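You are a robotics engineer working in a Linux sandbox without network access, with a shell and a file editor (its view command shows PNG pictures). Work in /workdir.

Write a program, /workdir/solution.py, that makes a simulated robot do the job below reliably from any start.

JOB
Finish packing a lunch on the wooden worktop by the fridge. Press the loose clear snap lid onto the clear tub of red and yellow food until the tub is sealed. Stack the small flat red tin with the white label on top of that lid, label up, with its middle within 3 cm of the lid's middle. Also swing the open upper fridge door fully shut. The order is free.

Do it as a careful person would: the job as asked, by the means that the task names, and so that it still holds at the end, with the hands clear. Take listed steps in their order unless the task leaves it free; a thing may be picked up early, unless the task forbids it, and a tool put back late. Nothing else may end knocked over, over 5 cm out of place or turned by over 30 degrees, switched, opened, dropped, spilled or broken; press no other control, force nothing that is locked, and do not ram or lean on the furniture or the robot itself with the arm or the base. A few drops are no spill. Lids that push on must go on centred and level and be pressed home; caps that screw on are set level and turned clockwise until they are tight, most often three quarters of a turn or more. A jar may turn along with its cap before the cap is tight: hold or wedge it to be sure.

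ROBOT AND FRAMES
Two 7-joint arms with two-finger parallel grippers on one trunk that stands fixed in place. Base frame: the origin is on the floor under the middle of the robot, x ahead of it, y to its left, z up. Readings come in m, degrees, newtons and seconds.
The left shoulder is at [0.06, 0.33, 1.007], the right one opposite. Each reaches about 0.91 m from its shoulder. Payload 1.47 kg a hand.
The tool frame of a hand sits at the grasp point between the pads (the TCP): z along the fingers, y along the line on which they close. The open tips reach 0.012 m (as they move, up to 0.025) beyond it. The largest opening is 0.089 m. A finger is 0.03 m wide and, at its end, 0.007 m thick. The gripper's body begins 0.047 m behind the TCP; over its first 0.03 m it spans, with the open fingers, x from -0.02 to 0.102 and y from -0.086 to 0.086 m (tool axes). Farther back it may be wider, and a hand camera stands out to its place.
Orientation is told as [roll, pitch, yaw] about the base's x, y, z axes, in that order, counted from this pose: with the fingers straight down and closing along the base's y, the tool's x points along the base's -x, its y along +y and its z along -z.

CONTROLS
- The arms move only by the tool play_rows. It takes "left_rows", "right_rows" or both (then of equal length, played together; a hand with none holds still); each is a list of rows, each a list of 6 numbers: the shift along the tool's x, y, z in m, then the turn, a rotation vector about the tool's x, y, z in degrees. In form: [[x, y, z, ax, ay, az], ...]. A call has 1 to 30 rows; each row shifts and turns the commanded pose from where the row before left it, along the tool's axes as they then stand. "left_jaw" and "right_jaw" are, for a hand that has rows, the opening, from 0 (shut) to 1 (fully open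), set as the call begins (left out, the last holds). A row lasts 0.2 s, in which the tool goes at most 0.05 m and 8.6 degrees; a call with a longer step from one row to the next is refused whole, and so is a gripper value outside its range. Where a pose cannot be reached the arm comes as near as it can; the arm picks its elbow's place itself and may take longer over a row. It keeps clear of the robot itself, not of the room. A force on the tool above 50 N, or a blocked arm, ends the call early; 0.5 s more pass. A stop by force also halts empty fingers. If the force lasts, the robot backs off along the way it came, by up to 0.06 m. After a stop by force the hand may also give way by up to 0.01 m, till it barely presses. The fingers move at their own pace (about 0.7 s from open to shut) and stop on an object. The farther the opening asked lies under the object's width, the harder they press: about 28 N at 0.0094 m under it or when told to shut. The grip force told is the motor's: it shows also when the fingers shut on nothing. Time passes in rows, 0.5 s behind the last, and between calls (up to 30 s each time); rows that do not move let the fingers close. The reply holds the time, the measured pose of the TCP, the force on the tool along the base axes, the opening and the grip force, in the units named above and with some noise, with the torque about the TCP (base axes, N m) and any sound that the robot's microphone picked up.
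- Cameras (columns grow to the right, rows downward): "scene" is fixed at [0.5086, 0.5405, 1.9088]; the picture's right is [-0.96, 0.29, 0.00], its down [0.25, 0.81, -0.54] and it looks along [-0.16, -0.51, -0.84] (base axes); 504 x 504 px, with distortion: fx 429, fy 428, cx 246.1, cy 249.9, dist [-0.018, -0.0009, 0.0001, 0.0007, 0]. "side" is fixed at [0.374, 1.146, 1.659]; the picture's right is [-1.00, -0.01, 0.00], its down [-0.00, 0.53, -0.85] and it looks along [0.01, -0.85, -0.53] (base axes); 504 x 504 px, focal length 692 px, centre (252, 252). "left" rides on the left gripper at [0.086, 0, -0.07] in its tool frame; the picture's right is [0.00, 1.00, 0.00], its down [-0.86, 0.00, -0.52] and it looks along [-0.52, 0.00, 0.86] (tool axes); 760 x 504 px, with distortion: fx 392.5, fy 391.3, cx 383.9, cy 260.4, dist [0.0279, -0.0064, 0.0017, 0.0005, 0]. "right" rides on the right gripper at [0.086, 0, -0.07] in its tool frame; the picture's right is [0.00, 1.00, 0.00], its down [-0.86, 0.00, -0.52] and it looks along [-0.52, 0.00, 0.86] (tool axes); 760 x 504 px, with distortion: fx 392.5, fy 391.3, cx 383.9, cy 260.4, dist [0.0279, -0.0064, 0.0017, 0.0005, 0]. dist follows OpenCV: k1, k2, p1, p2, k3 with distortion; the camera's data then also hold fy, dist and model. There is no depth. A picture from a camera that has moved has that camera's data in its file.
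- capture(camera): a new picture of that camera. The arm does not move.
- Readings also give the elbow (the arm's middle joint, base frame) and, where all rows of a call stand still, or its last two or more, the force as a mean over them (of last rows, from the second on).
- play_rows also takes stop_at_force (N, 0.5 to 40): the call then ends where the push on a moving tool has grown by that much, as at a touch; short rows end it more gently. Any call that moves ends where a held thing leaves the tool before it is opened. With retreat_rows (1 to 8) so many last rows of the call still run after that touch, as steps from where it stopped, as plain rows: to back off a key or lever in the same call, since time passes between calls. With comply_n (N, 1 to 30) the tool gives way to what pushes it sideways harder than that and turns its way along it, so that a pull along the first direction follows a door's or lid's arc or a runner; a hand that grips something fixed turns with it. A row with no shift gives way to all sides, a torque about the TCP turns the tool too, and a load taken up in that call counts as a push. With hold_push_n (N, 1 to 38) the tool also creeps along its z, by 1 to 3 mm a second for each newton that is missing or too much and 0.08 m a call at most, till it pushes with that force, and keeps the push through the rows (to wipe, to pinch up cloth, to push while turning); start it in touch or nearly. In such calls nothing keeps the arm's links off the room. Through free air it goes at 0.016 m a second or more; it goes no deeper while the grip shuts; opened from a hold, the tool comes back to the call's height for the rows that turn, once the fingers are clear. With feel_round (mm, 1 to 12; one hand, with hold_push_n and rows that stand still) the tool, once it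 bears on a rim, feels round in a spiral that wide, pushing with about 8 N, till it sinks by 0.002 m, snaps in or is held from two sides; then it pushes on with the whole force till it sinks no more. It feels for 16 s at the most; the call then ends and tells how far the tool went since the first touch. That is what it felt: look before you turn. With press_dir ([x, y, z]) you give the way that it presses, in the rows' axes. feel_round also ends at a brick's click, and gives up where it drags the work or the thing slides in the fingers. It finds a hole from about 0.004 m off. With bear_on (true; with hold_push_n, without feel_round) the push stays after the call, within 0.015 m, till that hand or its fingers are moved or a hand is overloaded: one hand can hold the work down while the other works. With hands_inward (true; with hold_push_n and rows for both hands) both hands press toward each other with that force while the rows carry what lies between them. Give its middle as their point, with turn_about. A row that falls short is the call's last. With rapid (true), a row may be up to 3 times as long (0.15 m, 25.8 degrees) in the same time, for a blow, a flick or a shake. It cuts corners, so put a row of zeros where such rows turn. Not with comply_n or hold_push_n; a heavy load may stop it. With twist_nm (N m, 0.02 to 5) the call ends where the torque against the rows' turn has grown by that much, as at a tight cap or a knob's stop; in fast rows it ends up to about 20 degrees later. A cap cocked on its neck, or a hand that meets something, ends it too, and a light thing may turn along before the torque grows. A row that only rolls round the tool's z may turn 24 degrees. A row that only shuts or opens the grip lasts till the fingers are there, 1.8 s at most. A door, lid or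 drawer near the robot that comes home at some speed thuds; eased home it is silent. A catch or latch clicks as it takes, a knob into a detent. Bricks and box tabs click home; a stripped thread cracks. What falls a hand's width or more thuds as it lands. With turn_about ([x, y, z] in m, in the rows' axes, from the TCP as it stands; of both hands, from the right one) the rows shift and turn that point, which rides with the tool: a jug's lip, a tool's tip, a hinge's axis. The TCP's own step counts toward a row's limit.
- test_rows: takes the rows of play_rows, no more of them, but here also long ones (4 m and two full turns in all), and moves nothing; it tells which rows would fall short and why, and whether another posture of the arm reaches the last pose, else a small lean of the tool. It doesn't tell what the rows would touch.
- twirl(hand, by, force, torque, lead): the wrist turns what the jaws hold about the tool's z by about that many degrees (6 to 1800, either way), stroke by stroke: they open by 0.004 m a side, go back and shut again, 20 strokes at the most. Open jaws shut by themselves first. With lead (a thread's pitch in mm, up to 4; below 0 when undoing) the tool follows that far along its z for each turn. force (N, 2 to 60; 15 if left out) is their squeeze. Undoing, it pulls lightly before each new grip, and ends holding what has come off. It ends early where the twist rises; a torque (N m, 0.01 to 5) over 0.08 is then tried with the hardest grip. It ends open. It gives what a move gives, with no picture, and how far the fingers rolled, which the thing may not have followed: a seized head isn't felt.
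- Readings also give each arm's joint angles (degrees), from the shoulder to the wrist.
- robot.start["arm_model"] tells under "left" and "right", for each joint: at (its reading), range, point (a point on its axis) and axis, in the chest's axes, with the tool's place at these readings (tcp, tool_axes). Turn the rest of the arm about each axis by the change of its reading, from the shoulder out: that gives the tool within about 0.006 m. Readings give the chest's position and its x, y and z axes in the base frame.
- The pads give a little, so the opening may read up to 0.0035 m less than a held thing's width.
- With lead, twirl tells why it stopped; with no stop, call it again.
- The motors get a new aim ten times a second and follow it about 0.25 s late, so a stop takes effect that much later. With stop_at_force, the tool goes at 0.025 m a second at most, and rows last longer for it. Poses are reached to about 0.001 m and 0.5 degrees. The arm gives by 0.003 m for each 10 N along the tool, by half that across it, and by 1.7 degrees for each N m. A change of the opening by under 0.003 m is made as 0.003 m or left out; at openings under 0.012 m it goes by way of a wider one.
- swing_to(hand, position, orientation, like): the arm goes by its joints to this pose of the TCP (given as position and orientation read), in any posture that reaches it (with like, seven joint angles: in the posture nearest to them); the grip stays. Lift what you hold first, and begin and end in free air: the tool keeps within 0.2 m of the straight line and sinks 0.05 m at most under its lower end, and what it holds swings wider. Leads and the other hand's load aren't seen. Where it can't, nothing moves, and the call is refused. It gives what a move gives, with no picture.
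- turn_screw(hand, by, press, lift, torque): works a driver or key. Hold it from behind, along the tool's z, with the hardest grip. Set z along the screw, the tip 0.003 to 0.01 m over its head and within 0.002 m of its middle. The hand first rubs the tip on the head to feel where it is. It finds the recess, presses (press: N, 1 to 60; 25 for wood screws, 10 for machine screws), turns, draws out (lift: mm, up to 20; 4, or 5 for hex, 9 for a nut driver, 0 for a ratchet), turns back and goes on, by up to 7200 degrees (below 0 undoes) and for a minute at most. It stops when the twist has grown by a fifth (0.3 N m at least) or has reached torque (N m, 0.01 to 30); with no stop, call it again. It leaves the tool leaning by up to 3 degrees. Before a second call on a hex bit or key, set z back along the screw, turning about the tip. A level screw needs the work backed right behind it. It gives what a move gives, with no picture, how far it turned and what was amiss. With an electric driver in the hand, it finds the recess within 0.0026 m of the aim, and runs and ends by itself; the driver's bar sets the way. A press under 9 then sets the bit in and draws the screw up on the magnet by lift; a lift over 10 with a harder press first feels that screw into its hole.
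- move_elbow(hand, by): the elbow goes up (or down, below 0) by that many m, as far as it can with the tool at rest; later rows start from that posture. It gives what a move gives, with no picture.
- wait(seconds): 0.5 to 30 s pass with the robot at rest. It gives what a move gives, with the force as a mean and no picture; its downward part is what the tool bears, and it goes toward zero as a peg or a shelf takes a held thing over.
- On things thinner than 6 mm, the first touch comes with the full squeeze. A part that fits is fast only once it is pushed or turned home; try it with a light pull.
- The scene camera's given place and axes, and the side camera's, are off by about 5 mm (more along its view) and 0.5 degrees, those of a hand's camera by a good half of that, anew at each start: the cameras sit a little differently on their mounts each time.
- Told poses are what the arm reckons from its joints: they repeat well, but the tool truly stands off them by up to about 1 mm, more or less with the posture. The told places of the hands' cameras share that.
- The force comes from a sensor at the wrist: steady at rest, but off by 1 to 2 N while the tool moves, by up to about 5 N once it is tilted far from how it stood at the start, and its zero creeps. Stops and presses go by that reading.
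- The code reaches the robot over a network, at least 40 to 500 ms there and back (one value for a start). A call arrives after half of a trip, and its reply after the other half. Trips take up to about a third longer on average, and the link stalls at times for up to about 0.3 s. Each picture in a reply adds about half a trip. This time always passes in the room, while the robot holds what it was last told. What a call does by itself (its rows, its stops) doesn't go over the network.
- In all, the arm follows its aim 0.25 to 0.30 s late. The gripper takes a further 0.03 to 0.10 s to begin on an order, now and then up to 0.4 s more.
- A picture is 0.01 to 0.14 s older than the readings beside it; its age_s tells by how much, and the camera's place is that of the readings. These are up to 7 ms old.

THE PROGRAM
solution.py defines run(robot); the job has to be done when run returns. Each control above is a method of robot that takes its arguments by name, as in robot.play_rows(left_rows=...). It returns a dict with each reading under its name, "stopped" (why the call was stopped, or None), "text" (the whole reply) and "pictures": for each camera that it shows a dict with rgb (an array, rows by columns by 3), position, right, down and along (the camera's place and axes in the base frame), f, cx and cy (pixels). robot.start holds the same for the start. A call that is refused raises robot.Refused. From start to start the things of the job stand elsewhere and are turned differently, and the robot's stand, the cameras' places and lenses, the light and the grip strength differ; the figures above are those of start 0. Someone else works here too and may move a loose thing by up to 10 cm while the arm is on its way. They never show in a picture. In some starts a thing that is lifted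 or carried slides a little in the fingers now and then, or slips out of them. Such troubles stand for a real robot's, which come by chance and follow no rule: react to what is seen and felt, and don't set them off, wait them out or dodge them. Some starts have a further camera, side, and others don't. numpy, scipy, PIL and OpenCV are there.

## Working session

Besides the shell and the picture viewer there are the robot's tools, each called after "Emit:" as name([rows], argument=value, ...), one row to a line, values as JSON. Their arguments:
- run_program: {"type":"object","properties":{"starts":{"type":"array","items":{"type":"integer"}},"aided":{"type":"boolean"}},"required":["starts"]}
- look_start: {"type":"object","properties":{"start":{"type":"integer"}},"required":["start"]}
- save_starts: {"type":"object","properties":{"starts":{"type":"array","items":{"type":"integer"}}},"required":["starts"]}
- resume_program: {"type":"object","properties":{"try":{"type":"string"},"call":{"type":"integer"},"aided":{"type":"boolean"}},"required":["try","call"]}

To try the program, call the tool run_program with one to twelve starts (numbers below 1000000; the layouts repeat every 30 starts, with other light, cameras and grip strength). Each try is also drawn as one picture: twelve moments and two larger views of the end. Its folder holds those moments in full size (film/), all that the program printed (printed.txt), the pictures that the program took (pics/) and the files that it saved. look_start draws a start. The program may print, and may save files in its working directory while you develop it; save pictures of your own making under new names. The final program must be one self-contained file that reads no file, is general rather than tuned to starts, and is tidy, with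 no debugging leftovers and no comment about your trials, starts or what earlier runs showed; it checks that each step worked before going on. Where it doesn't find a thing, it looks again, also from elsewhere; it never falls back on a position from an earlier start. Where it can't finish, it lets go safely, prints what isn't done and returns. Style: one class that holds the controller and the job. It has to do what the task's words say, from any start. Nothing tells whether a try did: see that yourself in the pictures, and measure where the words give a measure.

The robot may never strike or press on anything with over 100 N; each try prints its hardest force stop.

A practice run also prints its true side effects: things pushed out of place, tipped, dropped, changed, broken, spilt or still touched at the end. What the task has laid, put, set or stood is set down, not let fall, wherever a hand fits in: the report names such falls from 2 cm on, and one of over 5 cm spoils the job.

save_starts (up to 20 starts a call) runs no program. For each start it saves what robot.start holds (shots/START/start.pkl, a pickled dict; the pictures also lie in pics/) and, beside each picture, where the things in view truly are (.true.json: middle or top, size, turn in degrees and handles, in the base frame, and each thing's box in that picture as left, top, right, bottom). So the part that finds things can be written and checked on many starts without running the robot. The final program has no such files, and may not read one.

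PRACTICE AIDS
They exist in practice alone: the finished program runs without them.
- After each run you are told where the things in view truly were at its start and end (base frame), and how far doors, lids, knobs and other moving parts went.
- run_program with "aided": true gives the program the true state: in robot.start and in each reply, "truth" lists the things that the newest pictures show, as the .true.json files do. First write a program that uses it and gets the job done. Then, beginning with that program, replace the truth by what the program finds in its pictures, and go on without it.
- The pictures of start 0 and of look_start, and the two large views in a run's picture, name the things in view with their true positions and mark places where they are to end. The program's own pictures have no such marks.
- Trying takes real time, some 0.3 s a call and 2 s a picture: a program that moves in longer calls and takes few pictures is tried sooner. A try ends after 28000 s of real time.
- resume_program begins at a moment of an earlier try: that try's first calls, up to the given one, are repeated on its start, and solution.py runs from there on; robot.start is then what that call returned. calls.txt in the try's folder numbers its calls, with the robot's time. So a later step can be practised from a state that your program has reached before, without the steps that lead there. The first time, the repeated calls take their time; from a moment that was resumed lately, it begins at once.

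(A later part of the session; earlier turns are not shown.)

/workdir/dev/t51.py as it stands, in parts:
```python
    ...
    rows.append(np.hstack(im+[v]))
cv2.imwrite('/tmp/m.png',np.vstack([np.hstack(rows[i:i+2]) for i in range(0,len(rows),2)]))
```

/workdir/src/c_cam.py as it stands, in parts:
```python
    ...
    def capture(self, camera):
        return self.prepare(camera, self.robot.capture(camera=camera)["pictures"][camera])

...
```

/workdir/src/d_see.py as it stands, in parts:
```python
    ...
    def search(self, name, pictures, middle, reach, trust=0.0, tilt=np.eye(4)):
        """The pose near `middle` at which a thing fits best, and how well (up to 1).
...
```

Emit:
run_program(starts=[1000,1001,1002,1003,1004,1005,1006,1007,1008,1009,1010,1011])

```text
start 1000: the program ran to its end; ended at 296 s after 168 calls; force stops 0; side effects: none; picture: runs/066_start1000/film.png
truly, at the start (base frame, m): fridge door middle [0.669, -0.622, 1.262], turned to 35.0 degrees (shut 0.0, open 112.0); food tub middle [0.515, 0.24, 0.927], turned 119.0 degrees; tea tin middle [0.653, 0.112, 0.913], turned -8.0 degrees; lid middle [0.332, 0.332, 0.905], turned 45.0 degrees
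truly, at the end (base frame, m): fridge door middle [0.755, -0.471, 1.262], turned to -0.0 degrees (shut 0.0, open 112.0); food tub middle [0.515, 0.241, 0.927], turned 119.0 degrees; tea tin middle [0.516, 0.241, 0.97], turned -8.0 degrees; lid middle [0.515, 0.241, 0.952], turned 119.0 degrees; bin bag roll middle [0.677, 0.366, 0.922], turned 135.0 degrees
truly, parts that move: fridge door turns from 0 (shut) to 112 (open) degrees: 35 at the start, -0 to 35 on the way, -0 at the end; warming drawer knob turns from 0 (shut) to 80 (open) degrees: -0 at the start, -0 to -0 on the way, -0 at the end

start 1001: the program ran to its end; ended at 360 s after 213 calls; force stops 0; side effects: none; picture: runs/066_start1001/film.png
truly, at the start (base frame, m): fridge door middle [0.669, -0.693, 1.262], turned to 35.0 degrees (shut 0.0, open 112.0); food tub middle [0.525, 0.124, 0.927], turned -150.0 degrees; tea tin middle [0.635, -0.068, 0.913], turned 8.0 degrees; lid middle [0.332, 0.262, 0.905], turned 45.0 degrees; caddy lid middle [0.747, 0.158, 0.968], turned 45.0 degrees; tea bag caddy middle [0.747, 0.158, 0.931], turned 45.0 degrees; bin bag roll middle [0.62, 0.3, 0.922], turned 135.0 degrees
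truly, at the end (base frame, m): fridge door middle [0.755, -0.542, 1.262], turned to 0.0 degrees (shut 0.0, open 112.0); food tub middle [0.541, 0.067, 0.927], turned -150.0 degrees; tea tin middle [0.542, 0.068, 0.97], turned 16.0 degrees; lid middle [0.541, 0.067, 0.952], turned 29.0 degrees; bin bag roll middle [0.62, 0.3, 0.922], turned 135.0 degrees
truly, parts that move: fridge door turns from 0 (shut) to 112 (open) degrees: 35 at the start, -0 to 35 on the way, 0 at the end; utensil unit middle drawer slides from 0 (shut) to 384 (open) mm: 0 at the start, 0 to 0 on the way, 0 at the end; contact grill lid turns from 0 (shut) to 98 (open) degrees: -0 at the start, -0 to -0 on the way, -0 at the end
Setback (stack the tin): the tin slipped out

start 1002: the program ran to its end; ended at 336 s after 184 calls; force stops 0; side effects: none; picture: runs/066_start1002/film.png
truly, at the start (base frame, m): fridge door middle [0.704, -0.657, 1.262], turned to 35.0 degrees (shut 0.0, open 112.0); food tub middle [0.541, 0.23, 0.927], turned 76.0 degrees; tea tin middle [0.689, 0.046, 0.913], turned 99.0 degrees; lid middle [0.368, 0.297, 0.905], turned 45.0 degrees
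truly, at the end (base frame, m): fridge door middle [0.791, -0.506, 1.262], turned to 0.0 degrees (shut 0.0, open 112.0); food tub middle [0.541, 0.229, 0.927], turned 75.0 degrees; tea tin middle [0.541, 0.228, 0.97], turned 102.0 degrees; lid middle [0.541, 0.229, 0.952], turned 75.0 degrees; bin bag roll middle [0.711, 0.329, 0.922], turned 135.0 degrees
truly, parts that move: fridge door turns from 0 (shut) to 112 (open) degrees: 35 at the start, -0 to 35 on the way, 0 at the end; kettle lid turns from 0 (shut) to 82 (open) degrees: -0 at the start, -0 to -0 on the way, -0 at the end; contact grill dial turns from 0 (shut) to 160 (open) degrees: 0 at the start, 0 to 0 on the way, 0 at the end; contact grill lid turns from 0 (shut) to 98 (open) degrees: -0 at the start, -0 to -0 on the way, -0 at the end
Setback (stack the tin): the tin is no longer where it was
Setback (stack the tin): the tin was not caught

start 1003: the program ran to its end; ended at 228 s after 134 calls; force stops 0; side effects: none; picture: runs/066_start1003/film.png
truly, at the start (base frame, m): fridge door middle [0.669, -0.622, 1.262], turned to 35.0 degrees (shut 0.0, open 112.0); food tub middle [0.53, 0.133, 0.927], turned 138.0 degrees; tea tin middle [0.694, 0.085, 0.913], turned 37.0 degrees; lid middle [0.332, 0.332, 0.905], turned 45.0 degrees
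truly, at the end (base frame, m): fridge door middle [0.755, -0.471, 1.262], turned to 0.0 degrees (shut 0.0, open 112.0); food tub middle [0.531, 0.131, 0.927], turned 138.0 degrees; tea tin middle [0.53, 0.13, 0.97], turned 37.0 degrees; lid middle [0.531, 0.131, 0.952], turned -43.0 degrees; bin bag roll middle [0.67, 0.358, 0.922], turned 135.0 degrees
truly, parts that move: fridge door turns from 0 (shut) to 112 (open) degrees: 35 at the start, -0 to 35 on the way, 0 at the end; tea cupboard door turns from 0 (shut) to 88 (open) degrees: 0 at the start, 0 to 0 on the way, 0 at the end; minute timer knob turns from 0 (shut) to 300 (open) degrees: 0 at the start, 0 to 0 on the way, 0 at the end; warming drawer knob turns from 0 (shut) to 80 (open) degrees: -0 at the start, -0 to -0 on the way, -0 at the end

start 1004: the program ran to its end; ended at 365 s after 198 calls; force stops 0; side effects: none; picture: runs/066_start1004/film.png
truly, at the start (base frame, m): fridge door middle [0.669, -0.693, 1.262], turned to 35.0 degrees (shut 0.0, open 112.0); food tub middle [0.523, 0.163, 0.927], turned -48.0 degrees; tea tin middle [0.634, 0.027, 0.913], turned 102.0 degrees; lid middle [0.332, 0.262, 0.905], turned 45.0 degrees
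truly, at the end (base frame, m): fridge door middle [0.755, -0.542, 1.262], turned to 0.0 degrees (shut 0.0, open 112.0); food tub middle [0.522, 0.165, 0.927], turned -48.0 degrees; tea tin middle [0.523, 0.165, 0.97], turned 103.0 degrees; lid middle [0.522, 0.165, 0.952], turned 132.0 degrees; bin bag roll middle [0.634, 0.285, 0.922], turned 135.0 degrees; utensil unit top drawer middle [0.505, 0.275, 0.767], slid to 0.0 (shut 0.0, open 0.384)
truly, parts that move: fridge door turns from 0 (shut) to 112 (open) degrees: 35 at the start, -0 to 35 on the way, 0 at the end; utensil unit top drawer slides from 0 (shut) to 384 (open) mm: 0 at the start, 0 to 0 on the way, 0 at the end; utensil unit middle drawer slides from 0 (shut) to 384 (open) mm: 0 at the start, 0 to 0 on the way, 0 at the end; minute timer knob turns from 0 (shut) to 300 (open) degrees: 0 at the start, 0 to 0 on the way, 0 at the end; contact grill dial turns from 0 (shut) to 160 (open) degrees: 0 at the start, 0 to 0 on the way, 0 at the end
Setback (stack the tin): the tin was not caught
Setback (stack the tin): the tin is no longer where it was

start 1005: the program ran to its end; ended at 468 s after 236 calls; force stops 0; side effects: none; picture: runs/066_start1005/film.png
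truly, at the start (base frame, m): fridge door middle [0.634, -0.587, 1.262], turned to 35.0 degrees (shut 0.0, open 112.0); food tub middle [0.444, 0.318, 0.927], turned -138.0 degrees; tea tin middle [0.612, 0.112, 0.913], turned -134.0 degrees; lid middle [0.297, 0.368, 0.905], turned 45.0 degrees; caddy lid middle [0.692, 0.284, 0.968], turned 45.0 degrees; tea bag caddy middle [0.692, 0.284, 0.931], turned 45.0 degrees; bin bag roll middle [0.564, 0.426, 0.922], turned 135.0 degrees
truly, at the end (base frame, m): fridge door middle [0.72, -0.436, 1.262], turned to 0.0 degrees (shut 0.0, open 112.0); food tub middle [0.445, 0.318, 0.927], turned -138.0 degrees; tea tin middle [0.445, 0.318, 0.97], turned -135.0 degrees; lid middle [0.445, 0.318, 0.952], turned 41.0 degrees; bin bag roll middle [0.564, 0.426, 0.922], turned 135.0 degrees; caddy lid middle [0.692, 0.284, 0.968], turned 45.0 degrees; tea bag caddy middle [0.692, 0.284, 0.931], turned 45.0 degrees; utensil unit top drawer middle [0.469, 0.381, 0.767], slid to 0.0 (shut 0.0, open 0.384)
truly, parts that move: fridge door turns from 0 (shut) to 112 (open) degrees: 35 at the start, -0 to 35 on the way, 0 at the end; utensil unit top drawer slides from 0 (shut) to 384 (open) mm: 0 at the start, 0 to 0 on the way, 0 at the end; minute timer knob turns from 0 (shut) to 300 (open) degrees: 0 at the start, 0 to 0 on the way, 0 at the end; utensil unit middle drawer slides from 0 (shut) to 384 (open) mm: 0 at the start, 0 to 0 on the way, 0 at the end; contact grill lid turns from 0 (shut) to 98 (open) degrees: -0 at the start, -0 to -0 on the way, -0 at the end; contact grill dial turns from 0 (shut) to 160 (open) degrees: 0 at the start, 0 to 0 on the way, 0 at the end
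Setback (seal the tub): the lid is no longer where it was
Setback (stack the tin): the tin slipped out
Setback (stack the tin): the tin was not caught
Setback (stack the tin): the tin slipped out

start 1006: the program ran to its end; ended at 312 s after 166 calls; force stops 0; side effects: none; picture: runs/066_start1006/film.png
truly, at the start (base frame, m): fridge door middle [0.669, -0.622, 1.262], turned to 35.0 degrees (shut 0.0, open 112.0); food tub middle [0.491, 0.269, 0.927], turned -145.0 degrees; tea tin middle [0.663, 0.156, 0.913], turned 157.0 degrees; lid middle [0.332, 0.332, 0.905], turned 45.0 degrees; caddy lid middle [0.726, 0.25, 0.968], turned 45.0 degrees; bin bag roll middle [0.598, 0.392, 0.922], turned 135.0 degrees; tea bag caddy middle [0.726, 0.25, 0.931], turned 45.0 degrees
truly, at the end (base frame, m): fridge door middle [0.755, -0.471, 1.262], turned to 0.0 degrees (shut 0.0, open 112.0); food tub middle [0.493, 0.268, 0.927], turned -145.0 degrees; tea tin middle [0.494, 0.267, 0.97], turned 178.0 degrees; lid middle [0.493, 0.268, 0.952], turned 35.0 degrees; bin bag roll middle [0.598, 0.392, 0.922], turned 135.0 degrees; caddy lid middle [0.726, 0.25, 0.968], turned 45.0 degrees; utensil unit top drawer middle [0.505, 0.346, 0.767], slid to 0.0 (shut 0.0, open 0.384)
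truly, parts that move: fridge door turns from 0 (shut) to 112 (open) degrees: 35 at the start, -0 to 35 on the way, 0 at the end; utensil unit top drawer slides from 0 (shut) to 384 (open) mm: 0 at the start, 0 to 0 on the way, 0 at the end; tea cupboard door turns from 0 (shut) to 88 (open) degrees: 0 at the start, 0 to 0 on the way, 0 at the end; utensil unit middle drawer slides from 0 (shut) to 384 (open) mm: 0 at the start, 0 to 0 on the way, 0 at the end; contact grill lid turns from 0 (shut) to 98 (open) degrees: -0 at the start, -0 to -0 on the way, -0 at the end
Setback (stack the tin): the tin slipped out

start 1007: the program ran to its end; ended at 212 s after 127 calls; force stops 0; side effects: none; picture: runs/066_start1007/film.png
truly, at the start (base frame, m): fridge door middle [0.669, -0.622, 1.262], turned to 35.0 degrees (shut 0.0, open 112.0); food tub middle [0.516, 0.242, 0.927], turned -150.0 degrees; tea tin middle [0.635, 0.024, 0.913], turned 81.0 degrees; lid middle [0.332, 0.332, 0.905], turned 45.0 degrees
truly, at the end (base frame, m): fridge door middle [0.755, -0.471, 1.262], turned to 0.0 degrees (shut 0.0, open 112.0); food tub middle [0.516, 0.24, 0.927], turned -150.0 degrees; tea tin middle [0.518, 0.24, 0.97], turned 81.0 degrees; lid middle [0.516, 0.24, 0.952], turned 29.0 degrees; bin bag roll middle [0.621, 0.369, 0.922], turned 135.0 degrees; caddy lid middle [0.748, 0.228, 0.968], turned 45.0 degrees
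truly, parts that move: fridge door turns from 0 (shut) to 112 (open) degrees: 35 at the start, -0 to 35 on the way, 0 at the end

start 1008: the program ran to its end; ended at 663 s after 294 calls; force stops 0; side effects: herb tin on the floor; herb tin was dropped, not set down; picture: runs/066_start1008/film.png
truly, at the start (base frame, m): fridge door middle [0.669, -0.622, 1.262], turned to 35.0 degrees (shut 0.0, open 112.0); food tub middle [0.525, 0.176, 0.927], turned 16.0 degrees; tea tin middle [0.573, -0.005, 0.913], turned -156.0 degrees; lid middle [0.332, 0.332, 0.905], turned 45.0 degrees; bin bag roll middle [0.615, 0.303, 0.922], turned 135.0 degrees; caddy lid middle [0.742, 0.162, 0.968], turned 45.0 degrees; tea bag caddy middle [0.742, 0.162, 0.931], turned 45.0 degrees
truly, at the end (base frame, m): fridge door middle [0.755, -0.471, 1.262], turned to 0.0 degrees (shut 0.0, open 112.0); food tub middle [0.526, 0.175, 0.927], turned 16.0 degrees; tea tin middle [0.361, -0.145, 0.013], turned 104.0 degrees; lid middle [0.526, 0.175, 0.952], turned 16.0 degrees; bin bag roll middle [0.615, 0.303, 0.922], turned 135.0 degrees
truly, parts that move: fridge door turns from 0 (shut) to 112 (open) degrees: 35 at the start, -0 to 35 on the way, 0 at the end; minute timer knob turns from 0 (shut) to 300 (open) degrees: 0 at the start, 0 to 0 on the way, 0 at the end; warming drawer knob turns from 0 (shut) to 80 (open) degrees: -0 at the start, -0 to -0 on the way, -0 at the end
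Setback (stack the tin): the tin slipped out
Setback (stack the tin): the lid or the tin could not be measured
Setback (stack the tin): the lid or the tin could not be measured
Setback (stack the tin): the lid or the tin could not be measured
NOT DONE (stack the tin): the lid or the tin could not be measured

start 1009: the program ran to its end; ended at 203 s after 125 calls; force stops 0; side effects: none; picture: runs/066_start1009/film.png
truly, at the start (base frame, m): fridge door middle [0.669, -0.622, 1.262], turned to 35.0 degrees (shut 0.0, open 112.0); food tub middle [0.446, 0.216, 0.927], turned -128.0 degrees; tea tin middle [0.552, 0.318, 0.913], turned -56.0 degrees; lid middle [0.332, 0.332, 0.905], turned 45.0 degrees; caddy lid middle [0.717, 0.259, 0.968], turned 45.0 degrees; bin bag roll middle [0.59, 0.4, 0.922], turned 135.0 degrees; tea bag caddy middle [0.717, 0.259, 0.931], turned 45.0 degrees
truly, at the end (base frame, m): fridge door middle [0.755, -0.471, 1.262], turned to 0.0 degrees (shut 0.0, open 112.0); food tub middle [0.444, 0.215, 0.927], turned -128.0 degrees; tea tin middle [0.445, 0.217, 0.97], turned -56.0 degrees; lid middle [0.444, 0.215, 0.952], turned 52.0 degrees; bin bag roll middle [0.59, 0.4, 0.922], turned 135.0 degrees; caddy lid middle [0.717, 0.259, 0.968], turned 45.0 degrees; tea bag caddy middle [0.717, 0.259, 0.931], turned 45.0 degrees
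truly, parts that move: fridge door turns from 0 (shut) to 112 (open) degrees: 35 at the start, -0 to 35 on the way, 0 at the end; contact grill lid turns from 0 (shut) to 98 (open) degrees: -0 at the start, -0 to -0 on the way, -0 at the end

start 1010: the program ran to its end; ended at 274 s after 158 calls; force stops 0; side effects: none; picture: runs/066_start1010/film.png
truly, at the start (base frame, m): fridge door middle [0.669, -0.622, 1.262], turned to 35.0 degrees (shut 0.0, open 112.0); food tub middle [0.542, 0.167, 0.927], turned 37.0 degrees; tea tin middle [0.678, 0.035, 0.913], turned -138.0 degrees; lid middle [0.332, 0.332, 0.905], turned 45.0 degrees
truly, at the end (base frame, m): fridge door middle [0.755, -0.471, 1.262], turned to -0.0 degrees (shut 0.0, open 112.0); food tub middle [0.543, 0.167, 0.927], turned 37.0 degrees; tea tin middle [0.543, 0.167, 0.97], turned -139.0 degrees; lid middle [0.543, 0.167, 0.952], turned 38.0 degrees; bin bag roll middle [0.633, 0.357, 0.922], turned 135.0 degrees
truly, parts that move: fridge door turns from 0 (shut) to 112 (open) degrees: 35 at the start, -0 to 35 on the way, -0 at the end
Setback (stack the tin): the fingers met something beside the tin

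start 1011: the program ran to its end; ended at 242 s after 128 calls; force stops 0; side effects: none; picture: runs/066_start1011/film.png
truly, at the start (base frame, m): fridge door middle [0.669, -0.622, 1.262], turned to 35.0 degrees (shut 0.0, open 112.0); food tub middle [0.487, 0.221, 0.927], turned 45.0 degrees; tea tin middle [0.658, 0.044, 0.913], turned 39.0 degrees; lid middle [0.332, 0.332, 0.905], turned 45.0 degrees; bin bag roll middle [0.628, 0.362, 0.922], turned 135.0 degrees; caddy lid middle [0.755, 0.22, 0.968], turned 45.0 degrees; tea bag caddy middle [0.755, 0.22, 0.931], turned 45.0 degrees
truly, at the end (base frame, m): fridge door middle [0.755, -0.471, 1.262], turned to 0.0 degrees (shut 0.0, open 112.0); food tub middle [0.487, 0.219, 0.927], turned 45.0 degrees; tea tin middle [0.486, 0.217, 0.97], turned 44.0 degrees; lid middle [0.487, 0.219, 0.952], turned 44.0 degrees; bin bag roll middle [0.628, 0.362, 0.922], turned 135.0 degrees
truly, parts that move: fridge door turns from 0 (shut) to 112 (open) degrees: 35 at the start, -0 to 35 on the way, 0 at the end; contact grill dial turns from 0 (shut) to 160 (open) degrees: 0 at the start, 0 to 0 on the way, 0 at the end; warming drawer knob turns from 0 (shut) to 80 (open) degrees: -0 at the start, -0 to -0 on the way, -0 at the end; contact grill lid turns from 0 (shut) to 98 (open) degrees: -0 at the start, -0 to -0 on the way, -0 at the end
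```

View /workdir/runs/066_start1008/film.png

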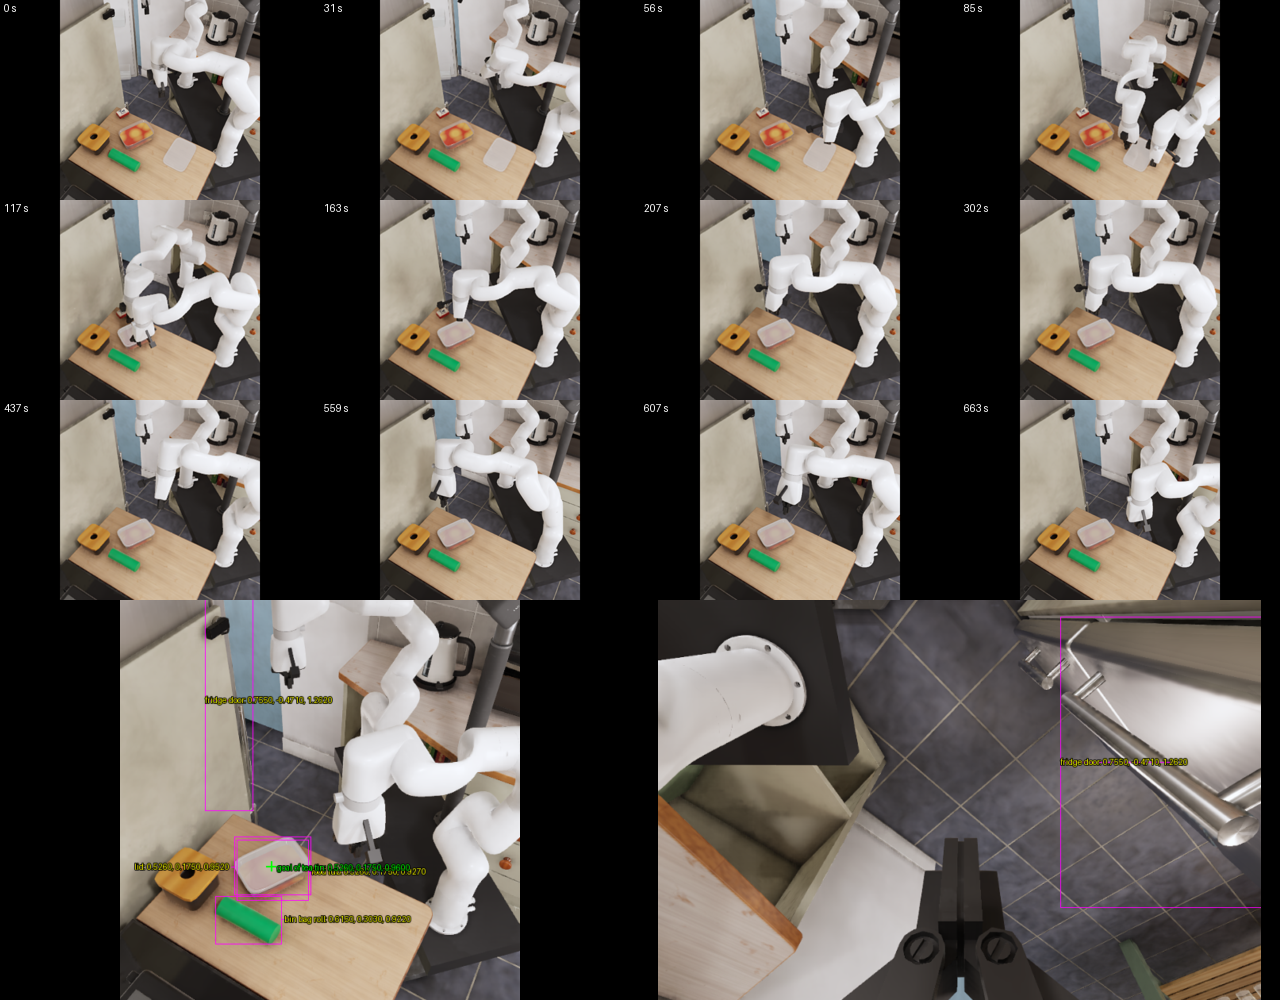

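```bash
cd /workdir && ls runs/066_start1008 runs/066_start1008/pics | head -60 | tr '\n' ' '; sed -n 95,135p runs/066_start1008/calls.txt | cut -c1-260
```

```text
runs/066_start1008: calls.txt film film.png pics printed.txt solution.py  runs/066_start1008/pics: 000_left.json 000_left.png 000_right.json 000_right.png 000_scene.json 000_scene.png 000_side.json 000_side.png 001_scene.json 001_scene.png 002_left.json 002_left.png 006_left.json 006_left.png 008_left.json 008_left.png 012_left.json 012_left.png 013_scene.json 013_scene.png 016_left.json 016_left.png 032_left.json 032_left.png 034_left.json 034_left.png 038_left.json 038_left.png 041_left.json 041_left.png 045_left.json 045_left.png 054_scene.json 054_scene.png 055_left.json 055_left.png 056_right.json 056_right.png 078_scene.json 078_scene.png 079_left.json 079_left.png 080_right.json 080_right.png 093_left.json 093_left.png 097_left.json 097_left.png 099_scene.json 099_scene.png 100_left.json 95 165.7 s swing_to
96 165.8 s capture
97 168.0 s swing_to
98 168.2 s capture
99 171.3 s swing_to
100 173.6 s swing_to
101 173.8 s capture
102 177.5 s swing_to
103 179.7 s play_rows
104 181.3 s swing_to
105 181.4 s capture
106 185.4 s play_rows
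107 187.7 s play_rows
108 190.0 s play_rows
109 192.1 s play_rows
110 194.0 s play_rows
111 196.1 s play_rows
112 197.1 s swing_to
113 199.2 s play_rows
114 201.8 s swing_to
115 204.4 s swing_to
116 204.6 s capture
117 207.2 s swing_to
118 207.3 s capture
119 209.3 s swing_to
120 211.2 s swing_to
121 211.3 s capture
122 223.7 s capture
123 231.9 s swing_to
124 234.1 s swing_to
125 236.4 s swing_to
126 236.5 s capture
127 239.0 s swing_to
128 241.2 s swing_to
129 243.4 s swing_to
130 243.6 s capture
131 246.0 s swing_to
132 248.2 s swing_to
133 250.5 s swing_to
134 250.6 s capture
135 253.0 s swing_to
```

```bash
cd /workdir && for r in 1001 1002 1004 1005 1006 1010; do echo == $r; awk '{printf "%s:%s%s ", $1, substr($4,1,1), ($4=="capture"?"("int($2)")":"")}' runs/066_start$r/calls.txt | cut -d' ' -f95-; echo; ls runs/066_start$r/pics | grep png | tr '\n' ' ' | sed 's/.png//g'; echo; done; cat runs/066_start1008/pics/109_left.json 2>/dev/null | head -5
```

```text
== 1001
95:c(159) 96:c(159) 97:c(159) 98:p 99:p 100:p 101:p 102:w 103:p 104:p 105:p 106:p 107:p 108:p 109:p 110:p 111:p 112:p 113:p 114:p 115:c(191) 116:c(191) 117:c(192) 118:p 119:p 120:p 121:s 122:p 123:s 124:c(204) 125:s 126:s 127:c(208) 128:s 129:s 130:c(214) 131:c(214) 132:p 133:p 134:p 135:p 136:p 137:p 138:p 139:p 140:p 141:p 142:p 143:s 144:c(234) 145:s 146:s 147:c(239) 148:s 149:c(241) 150:s 151:s 152:s 153:c(247) 154:s 155:p 156:s 157:c(254) 158:p 159:p 160:p 161:p 162:p 163:p 164:s 165:p 166:s 167:s 168:c(275) 169:s 170:c(278) 171:s 172:s 173:c(282) 174:c(294) 175:s 176:c(301) 177:s 178:s 179:c(305) 180:s 181:c(308) 182:s 183:s 184:s 185:c(314) 186:s 187:p 188:s 189:c(320) 190:p 191:p 192:p 193:p 194:p 195:c(335) 196:c(335) 197:p 198:p 199:p 200:s 201:p 202:s 203:c(346) 204:s 205:s 206:c(350) 207:s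 208:c(351) 209:s 210:s 211:c(356) 212:s 213:s 

000_left 000_right 000_scene 000_side 001_scene 002_left 006_left 008_left 012_left 013_scene 016_left 033_left 035_left 039_left 042_left 046_left 053_scene 054_left 055_right 075_scene 076_left 077_right 100_left 103_left 106_left 109_left 116_scene 117_left 118_right 139_scene 140_left 141_right 149_left 152_left 156_scene 157_left 171_left 175_left 177_left 181_left 186_left 198_left 200_left 204_left 205_scene 207_left 210_left 212_left 217_left 221_left 228_scene 229_left 236_left 239_left 241_left 245_left 
== 1002
95:s 96:c(156) 97:s 98:p 99:s 100:c(164) 101:p 102:s 103:p 104:s 105:s 106:s 107:c(177) 108:s 109:c(180) 110:s 111:s 112:c(183) 113:c(195) 114:s 115:c(203) 116:s 117:s 118:c(207) 119:s 120:c(210) 121:s 122:s 123:c(215) 124:s 125:p 126:s 127:c(222) 128:p 129:p 130:p 131:p 132:p 133:s 134:p 135:s 136:s 137:s 138:c(244) 139:s 140:c(246) 141:s 142:s 143:c(250) 144:c(263) 145:s 146:c(270) 147:s 148:s 149:c(275) 150:s 151:c(277) 152:s 153:c(279) 154:s 155:p 156:s 157:s 158:c(290) 159:p 160:p 161:p 162:p 163:p 164:c(304) 165:c(304) 166:p 167:p 168:p 169:s 170:p 171:s 172:s 173:s 174:c(321) 175:s 176:s 177:c(326) 178:s 179:c(327) 180:s 181:s 182:c(332) 183:s 184:s 

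000_left 000_right 000_scene 000_side 001_scene 002_left 005_left 008_left 012_left 013_scene 016_left 033_left 035_left 039_left 041_left 045_left 052_scene 053_left 054_right 073_scene 074_left 075_right 086_left 090_left 093_scene 094_left 107_left 110_left 113_left 116_left 121_left 129_left 132_left 135_left 136_scene 138_left 142_left 144_left 147_left 152_left 164_left 167_left 170_left 171_scene 173_left 176_left 178_left 181_left 186_left 193_scene 194_left 204_left 207_left 209_left 212_left 
== 1004
95:p 96:s 97:c(163) 98:s 99:s 100:c(168) 101:s 102:c(170) 103:s 104:s 105:c(176) 106:s 107:p 108:s 109:c(183) 110:p 111:p 112:p 113:p 114:p 115:s 116:p 117:s 118:s 119:s 120:c(205) 121:s 122:c(207) 123:s 124:s 125:c(211) 126:c(224) 127:s 128:c(231) 129:s 130:s 131:c(235) 132:s 133:c(237) 134:s 135:s 136:c(242) 137:s 138:s 139:p 140:s 141:s 142:s 143:s 144:c(257) 145:p 146:s 147:s 148:s 149:s 150:s 151:s 152:c(273) 153:s 154:c(276) 155:s 156:s 157:c(280) 158:c(292) 159:s 160:c(298) 161:s 162:s 163:c(303) 164:s 165:c(305) 166:s 167:s 168:c(311) 169:s 170:s 171:s 172:s 173:s 174:c(322) 175:p 176:p 177:p 178:p 179:p 180:c(335) 181:c(335) 182:p 183:p 184:p 185:s 186:s 187:s 188:c(349) 189:s 190:s 191:c(355) 192:s 193:c(356) 194:s 195:s 196:c(361) 197:s 198:s 

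000_left 000_right 000_scene 000_side 001_scene 002_left 006_left 008_left 012_left 013_scene 016_left 034_left 037_left 041_left 043_left 047_left 056_scene 057_left 058_right 083_scene 084_left 085_right 097_left 100_left 105_scene 106_left 119_left 122_left 124_left 128_left 133_left 146_left 148_left 151_left 152_scene 154_left 157_left 160_left 163_left 172_right 181_left 183_left 187_left 188_scene 190_left 193_left 195_left 199_left 205_right 212_scene 213_right 220_left 224_left 226_left 229_left 
== 1005
95:c(178) 96:p 97:p 98:p 99:p 100:p 101:p 102:p 103:p 104:p 105:p 106:s 107:c(198) 108:s 109:s 110:c(203) 111:s 112:c(205) 113:s 114:s 115:c(210) 116:s 117:p 118:s 119:s 120:s 121:c(222) 122:p 123:p 124:p 125:p 126:p 127:p 128:s 129:p 130:s 131:c(242) 132:s 133:c(245) 134:s 135:s 136:c(249) 137:c(262) 138:s 139:c(270) 140:s 141:s 142:c(275) 143:s 144:c(277) 145:s 146:s 147:c(282) 148:s 149:p 150:s 151:s 152:c(292) 153:p 154:p 155:p 156:p 157:p 158:s 159:p 160:s 161:c(310) 162:s 163:c(312) 164:s 165:s 166:c(317) 167:c(329) 168:s 169:c(337) 170:s 171:s 172:c(342) 173:s 174:c(344) 175:s 176:s 177:c(348) 178:s 179:p 180:s 181:c(355) 182:p 183:p 184:p 185:p 186:p 187:p 188:s 189:p 190:s 191:s 192:c(378) 193:s 194:c(380) 195:s 196:s 197:c(384) 198:c(397) 199:s 200:c(405) 201:s 202:s 203:c(410) 204:s 205:c(412) 206:s 207:s 208:c(418) 209:s 210:p 211:s 212:c(425) 213:p 214:p 215:p 216:p 217:p 218:c(440) 219:c(441) 220:p 221:p 222:p 223:s 224:p 225:s 226:c(452) 227:s 228:s 229:c(457) 230:s 231:c(458) 232:s 233:s 234:c(463) 235:s 236:s 

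000_left 000_right 000_scene 000_side 001_scene 002_left 006_left 008_left 012_left 013_scene 016_left 032_left 034_left 038_left 040_left 044_left 053_scene 054_left 055_right 073_scene 074_left 075_right 086_left 090_left 093_scene 094_left 099_left 101_left 104_left 105_scene 107_left 111_left 114_scene 115_left 128_left 132_left 134_left 137_left 144_left 156_left 158_left 161_left 162_scene 164_left 167_left 170_left 173_left 179_left 189_left 191_left 194_left 195_scene 197_left 200_left 202_left 206_left 210_left 222_left 224_left 227_left 228_scene 230_left 233_left 235_left 239_left 243_left 250_scene 251_left 258_left 261_left 263_left 266_left 
== 1006
95:s 96:s 97:c(174) 98:s 99:c(176) 100:s 101:s 102:c(182) 103:s 104:p 105:s 106:s 107:s 108:c(195) 109:p 110:p 111:p 112:p 113:p 114:p 115:s 116:p 117:s 118:c(214) 119:s 120:c(217) 121:s 122:s 123:c(221) 124:c(233) 125:s 126:c(240) 127:s 128:s 129:c(245) 130:s 131:c(247) 132:s 133:s 134:c(252) 135:s 136:p 137:s 138:s 139:s 140:c(265) 141:p 142:p 143:p 144:p 145:p 146:c(279) 147:c(279) 148:p 149:p 150:p 151:s 152:p 153:s 154:s 155:s 156:c(297) 157:s 158:s 159:c(302) 160:s 161:c(303) 162:s 163:s 164:c(308) 165:s 166:s 

000_left 000_right 000_scene 000_side 001_scene 002_left 006_left 008_left 012_left 013_scene 016_left 035_left 037_left 041_left 043_left 047_left 059_scene 060_left 061_right 080_scene 081_left 082_right 095_left 099_left 102_scene 103_left 116_left 119_left 121_left 125_left 132_left 144_left 146_left 149_left 150_scene 152_left 156_left 158_left 161_left 168_left 175_scene 176_left 186_left 189_left 191_left 194_left 
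== 1010
95:s 96:c(162) 97:s 98:c(164) 99:s 100:s 101:s 102:c(169) 103:s 104:p 105:s 106:c(176) 107:p 108:p 109:p 110:s 111:p 112:s 113:s 114:c(191) 115:s 116:c(194) 117:s 118:s 119:c(198) 120:c(210) 121:s 122:c(217) 123:s 124:s 125:c(222) 126:s 127:c(224) 128:s 129:s 130:c(229) 131:s 132:p 133:s 134:c(236) 135:p 136:p 137:p 138:p 139:p 140:c(249) 141:c(249) 142:p 143:p 144:p 145:s 146:p 147:s 148:c(259) 149:s 150:s 151:c(264) 152:s 153:c(265) 154:s 155:s 156:c(269) 157:s 158:s 

000_left 000_right 000_scene 000_side 001_scene 002_left 006_left 008_left 012_left 013_scene 016_left 034_left 037_left 041_left 043_left 047_left 057_scene 058_left 059_right 081_scene 082_left 083_right 094_left 097_left 100_scene 101_left 115_left 119_left 121_left 125_left 130_left 139_left 142_left 145_left 146_scene 148_left 152_left 154_left 157_left 162_left 169_scene 170_left 177_left 181_left 183_left 186_left 
```

```bash
cd /workdir && cat > dev/mos.py <<'E'
import sys,cv2,numpy as np
cols,scale=int(sys.argv[1]),float(sys.argv[2]); ims=[]
for a in sys.argv[3:]:
    run,ns=a.split(':')
    for n in ns.split(','):
        import glob
        for f in sorted(glob.glob(f'runs/{run}/pics/{int(n):03d}_*.png')):
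            im=cv2.imread(f); c=np.zeros((504,760,3),np.uint8); c[:,:im.shape[1]]=im
            c=cv2.resize(c,None,fx=scale,fy=scale,interpolation=cv2.INTER_AREA); cv2.putText(c,run[-4:]+' '+f.split('/')[-1][:-4],(4,14),0,.5,(0,255,255),1); ims.append(c)
while len(ims)%cols: ims.append(ims[0]*0)
cv2.imwrite('/tmp/m.png',np.vstack([np.hstack(ims[i:i+cols]) for i in range(0,len(ims),cols)]))
E
python dev/mos.py 4 .5 066_start1002:113,121,152,181 066_start1004:124,133,160,172 066_start1005:134,144,179,210 066_start1010:121,130,152,162
```

```text
(no output)
```

View /tmp/m.png

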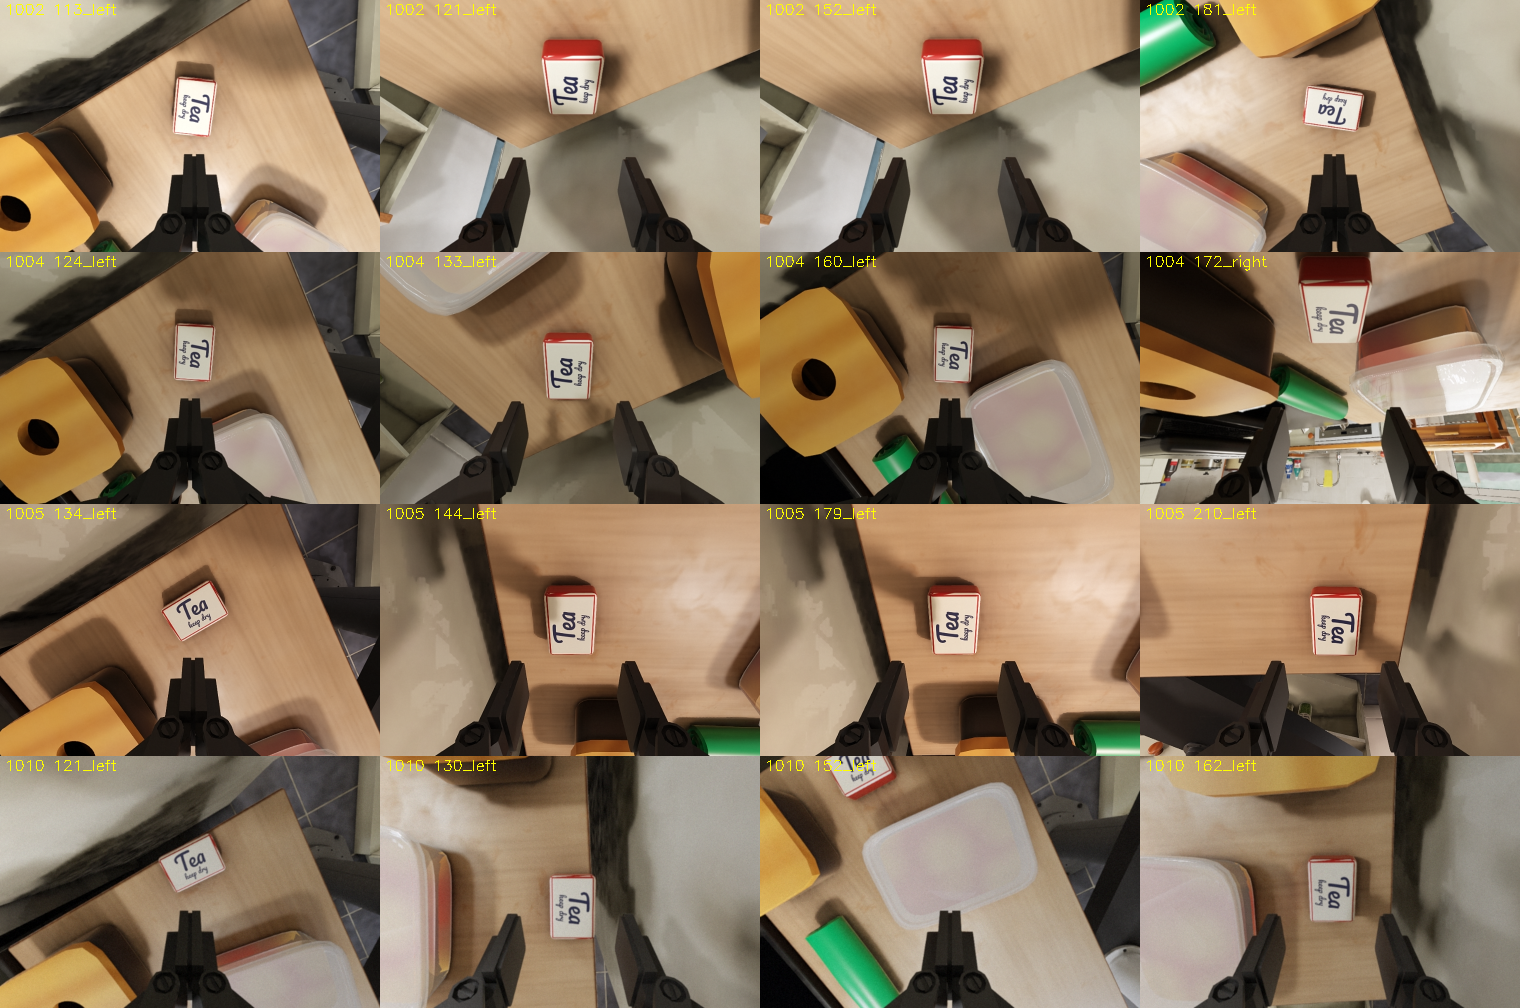

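```bash
cd /workdir && cat > dev/t63.py <<'E'
import glob,re,numpy as np
for f in sorted(glob.glob('runs/0[3-6]*/log.txt')):
    run=f.split('/')[1]; L=open(f).read().split('\n'); last=None; pat=r'tea tin (\[.*?\]) (\S+) t(\d+)'
    for i,l in enumerate(L):
        m=re.search(pat,l)
        if m: last=m
        if 'held thing left' in l and 'tin' in l:
            nxt=next((m for m in (re.search(pat,x) for x in L[i:]) if m and m[0]!=last[0]),last)
            p=eval(re.search(r' [lr] (\[.*?\])',l)[1]); a,b=np.array(eval(last[1])),np.array(eval(nxt[1]))
            print(run,l.split()[0],'hand moved',(1000*(p[:2]-a[:2])).round(),'z %.3f'%p[2],re.search(r'row \d+',l)[0],'landed',(1000*(b[:2]-p[:2])).round(),'z',b[2],'turn %.0f'%(float(nxt[2])-float(last[2])),'tilt',nxt[3])
E
python dev/t63.py; grep -l take_tin runs/0[3-6]*/log.txt | wc -l
cat > solution.py <<'E'
def run(robot):
    print(robot.start['text'][:900])
    print(robot.capture(camera='left').get('truth'))
E
```

```text
038_start140 108 hand moved [-5. -2.] z 0.995 row 5 landed [14. 16.] z 0.913 turn -22 tilt 0
038_start147 105 hand moved [-0.  2.] z 1.011 row 7 landed [-11.   1.] z 0.913 turn -12 tilt 0
060_start312 105 hand moved [-61.  78.] z 1.014 row 9 landed [ 18. -31.] z 0.913 turn 5 tilt 0
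060_start312 137 hand moved [-2. -0.] z 0.985 row 5 landed [11.  2.] z 0.913 turn 4 tilt 0
060_start320 112 hand moved [-5. -2.] z 0.989 row 5 landed [6. 6.] z 0.913 turn 0 tilt 0
062_start327 174 hand moved [-4.  1.] z 0.994 row 5 landed [ 8. -1.] z 0.913 turn 10 tilt 0
062_start332 108 hand moved [-6.  1.] z 0.987 row 5 landed [10.  1.] z 0.913 turn 3 tilt 0
065_start369 113 hand moved [-0.  0.] z 0.993 row 5 landed [-1.  7.] z 0.913 turn 10 tilt 0
99
```

Emit:
resume_program(try="066_start1008", call=109, aided=true)

```text
start 1008: the program ran to its end; ended at 192 s after 1 calls; force stops 0; side effects: herb tin on the floor; herb tin was dropped, not set down; picture: runs/067_start1008/film.png
truly, at the start (base frame, m): fridge door middle [0.669, -0.622, 1.262], turned to 35.0 degrees (shut 0.0, open 112.0); food tub middle [0.525, 0.176, 0.927], turned 16.0 degrees; tea tin middle [0.573, -0.005, 0.913], turned -156.0 degrees; lid middle [0.332, 0.332, 0.905], turned 45.0 degrees; bin bag roll middle [0.615, 0.303, 0.922], turned 135.0 degrees; caddy lid middle [0.742, 0.162, 0.968], turned 45.0 degrees; tea bag caddy middle [0.742, 0.162, 0.931], turned 45.0 degrees
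truly, at the end (base frame, m): fridge door middle [0.755, -0.471, 1.262], turned to 0.0 degrees (shut 0.0, open 112.0); food tub middle [0.526, 0.175, 0.927], turned 16.0 degrees; tea tin middle [0.462, -0.103, 0.13], turned 48.0 degrees; lid middle [0.526, 0.175, 0.952], turned 16.0 degrees; caddy lid middle [0.742, 0.162, 0.968], turned 45.0 degrees; tea bag caddy middle [0.742, 0.162, 0.931], turned 45.0 degrees; bin bag roll middle [0.615, 0.303, 0.922], turned 135.0 degrees
truly, parts that move: fridge door turns from 0 (shut) to 112 (open) degrees: 35 at the start, -0 to 35 on the way, 0 at the end
t: 192.1
left_position: [0.5716, -0.0043, 1.0119]
left_orientation: [-0.1, 0.0, -156.6]
left_contact_force: [0.2, 0.2, 0.1]
left_wrist_torque: [-0.05, 0.02, 0.0]
left_opening: 0.0338
left_grasp_force: 0.1
left_joint angles: [31.5, 28.2, 2.4, 71.6, -1.2, 80.3, 57.2]
left_elbow: [0.2162, 0.2322, 1.2399]
right_position: [0.3603, -0.3299, 1.1699]
right_orientation: [-0.1, 0.2, -89.9]
right_contact_force: [-0.2, 0.3, 0.1]
right_wrist_torque: [-0.05, -0.03, -0.01]
right_opening: 0.0
right_grasp_force: 23.1
right_joint angles: [-1.2, -30.1, 0.6, 111.1, 0.5, 99.1, -90.6]
right_elbow: [-0.041, -0.3272, 1.287]
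left joints allow a turn about the tool's z of: [250.0, -120.0]
chest position: [0.0001, 0.0001, 1.0069]
chest axes: [[1.0, 0.0, 0.0], [0.0, 1.0, 0.0], [0.0, 0.0, 1.0]]
stopped in row 7 (left hand): the held thing left the tool; the commanded pose is now the measured one
[{'name': 'fridge door', 'centre': [0.755, -0.471, 1.262], 'handles': [[0.518, -0.349, 0.924]], 'moves': 'turns', 'axis': [0.0, 0.0, 1.0], 'pivot': [0.952, -0.683, 1.265], 'now': 0.0, 'shut_open': [0.0, 112.0]}, {'name': 'food tub', 'centre': [0.526, 0.175, 0.927], 'size': [0.171, 0.118, 0.053], 'yaw': 16.0, 'tilt': 0, 'foot_top_z': [0.9, 0.953]}, {'name': 'tea tin', 'centre': [0.489, -0.075, 0.581], 'size': [0.066, 0.046, 0.026], 'yaw': 58.0, 'tilt': 134, 'foot_top_z': [0.545, 0.618]}, {'name': 'lid', 'centre': [0.526, 0.175, 0.952], 'size': [0.183, 0.126, 0.01], 'yaw': 16.0, 'tilt': 0, 'foot_top_z': [0.947, 0.957]}, {'name': 'caddy lid', 'centre': [0.742, 0.162, 0.968], 'size': [0.128, 0.128, 0.012], 'yaw': 45.0, 'tilt': 0, 'foot_top_z': [0.962, 0.974]}, {'name': 'tea bag caddy', 'centre': [0.742, 0.162, 0.931], 'size': [0.115, 0.115, 0.062], 'yaw': 45.0, 'tilt': 0, 'foot_top_z': [0.9, 0.962]}, {'name': 'bin bag roll', 'centre': [0.615, 0.303, 0.922], 'size': [0.16, 0.05, 0.045], 'yaw': 135.0, 'tilt': 0, 'foot_top_z': [0.9, 0.945]}]
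```

```bash
cd /workdir && cat src/*.py > solution.py && cmp solution.py dev/final_v1.py && echo restored; cat dev/w18.py dev/w17.py; sed -n 1,60p dev/t59.py; cat dev/data.py
```

```text
restored
def run(robot):
    r,s=spy(robot); t0=time.time()
    old=s.get_at_tin; po=s.postures
    def pt():
        def only(hand,paths):
            P,a=po(hand,paths); return P,a&(hand=='right')
        s.postures=only; q=s.plan_tin(s.things['tin']); s.postures=po
        q=q or old(); print('tin by',q['hand']); r.note('   # tin plan',q['hand'],q['width'],tool_numbers(q['hold'])[3:].round()); return q
    s.get_at_tin=pt
    try: s.run()
    finally:
        r.note('END real %.0f s'%(time.time()-t0))
        pickle.dump(dict(start=dict(robot.start),log=r.log,truth=r.T),open('data.pkl','wb'))
def run(robot):
    r,s=spy(robot); from_truth(r,s); rng=np.random.default_rng(int(1e4*abs(robot.start['left_position'][2])))
    def true(n):
        s.capture('left'); t=r.T[TN[n]]; return flat(*t['centre'][:2],.9,t['yaw']),t['tilt']
    s.survey=lambda:None
    pa=s.point_at
    s.look(apply(s.worktop,[0,0,0]),180,.4,10); from_truth(r,s); s.door_angle=35.
    for name,lean in (('tin',0),('tin',8),('tin',16),('tin',24),('tin',24),('tin',16),('lid',0),('lid',16)):
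        for _ in range(200):
            off=shift(*(0.05*heading(rng.uniform(0,360))))
            if not any(s.crowding(name,p) for p in between(s.things[name],off@s.things[name],4)): break
        s.plan_slide=lambda *a:off; s.point_at=lambda spot,sides,leans:pa(spot,sides,(lean,))
        a=s.things[name]
        try: s.slide(name,None)
        except Setback as e: print(name,lean,e); continue
        b,tl=true(name); s.things[name]=b
        print(name,lean,'asked',(1000*off[:2,3]).round(),'got',(1000*(b-a)[:2,3]).round(),'turn %.0f'%wrap(yaw_of(b)-yaw_of(a)),'tilt',tl)
# Monte Carlo: the tub or the tin displaced by 5..10 cm; can everything still be planned?
from t55 import *
rng=np.random.default_rng(int(sys.argv[1])); N=int(sys.argv[2]); which=sys.argv[3]
def clear(s,name,pose):
    x,y,_=np.array(SIZE[name])/2; r=OUTLINE[name][2]
    sp=apply(pose,np.mgrid[-x+r:x-r:9j,-y+r:y-r:9j,.005:.005:1j].reshape(3,-1).T)
    inside=(np.abs(apply(np.linalg.inv(s.worktop),sp)[:,:2])<np.array(OUTLINE['worktop'][:2])-r).all()
    return s.room_gap(np.insert(sp,3,r,axis=1),s.obstacles(without=('worktop',name)),0) if inside else -1
full=[0,3,4,5,7,8,9,15,16,18,19,20,22,23,24,25,26,27,28]
for k in range(N):
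    st=int(rng.choice(full)); s=mk(st); lid0=s.things['lid']
    plan,m=s.plan_carry(lid0,s.things['tub']@shift(z=SEAT_HEIGHT))
    if m<0: continue
    plan['at']=shift(z=.009)@plan['end']
    while True:
        off=rng.uniform(.05,.1)*heading(rng.uniform(0,360)); p=shift(*off)@s.things['tub']
        s.things.pop('lid'); c=clear(s,'tub',p); s.things['lid']=lid0
        if c>.003: break
    s.things['tub']=p; out='%2d off %s'%(st,off); t=time.time()
    if not s.crowding('lid',lid0): print(out,'free'); continue
    end=s.place_to_set_down(plan); out+=' put %s %.0f %.1fs'%((end-plan['start'])[:2,3],wrap(yaw_of(end)-yaw_of(plan['start'])),time.time()-t)
    if end is plan['start']: out+=' PUTFAIL'
    if is_high(end): print(out,'FOLLOW',flush=True); continue
    s.things['lid']=lid=end@turn('z',90*(plan['half']<.08)); plan,m=s.plan_carry(lid,p@shift(z=SEAT_HEIGHT)); out+=' lid %5.1f'%(m*1000)
    if m<0:
        plan,m2=s.plan_stopover(); out+=' stop %5.1f'%(m2*1000)
        if max(m,m2)==-np.inf: out+=' LIDFAIL'
    print(out,flush=True)
import pickle,glob,numpy as np,cv2,sys
sys.path.insert(0,'/workdir/dev')
from mont import mont
from scipy.spatial.transform import Rotation
def loadall(pat='runs/017_start*'):
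    D={}
    for f in glob.glob(pat+'/data.pkl'): D[int(f.split('start')[1].split('/')[0])]=pickle.load(open(f,'rb'))
    return dict(sorted(D.items()))
def src(*parts):
    return ''.join(open(f).read() for f in sorted(glob.glob('/workdir/src/*.py')))
def packer(G,d):
    class R: start=d['start']
    s=G['LunchPacker'](R); T=d['truth']; piv=T['fridge door']['pivot']
    s.worktop=G['flat'](piv[0],piv[1],.9,45)@G['shift'](-G['HINGE'][0],-G['HINGE'][1]); pics=[]
    for p in d['log']:
        for h in ('left','right'): s.state[h+'_joint angles']=p['joints'][h]; s.state[h+'_opening']=p['opening'][h]
        pics.append(s.prepare(p['camera'],p))
    return s,pics
def load(G,run,want=lambda p:True):
    d=pickle.load(open(f'/workdir/runs/{run}/data.pkl','rb'))
    class R: start=d['start']
    s=G['LunchPacker'](R); pics=[]
    for p in d['log']:
        if not want(p): continue
        p=dict(p); p['rgb']=cv2.imdecode(p['rgb'],1)
        for h in ('left','right'): s.state[h+'_joint angles']=p['joints'][h]; s.state[h+'_opening']=p['opening'][h]
        for h in ('left','right'):
            s.state[h+'_grasp_force']=p['grip'][h] if 'grip' in p else 20*(p['tag'].endswith('stack_tin>capture') and h=='left')
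            s.state[h+'_position']=p['tool'][h][:3,3]; s.state[h+'_orientation']=Rotation.from_matrix(p['tool'][h][:3,:3]@np.diag([-1.,1,-1])).as_euler('xyz',degrees=True)
        s.mount=dict(p['mount']); pics.append(s.prepare(p['camera'],p))
    return s,pics
def at(s,p):
    s.mount=dict(p['mount']); s.worktop=p['worktop']; s.things=dict(p['things'])
```

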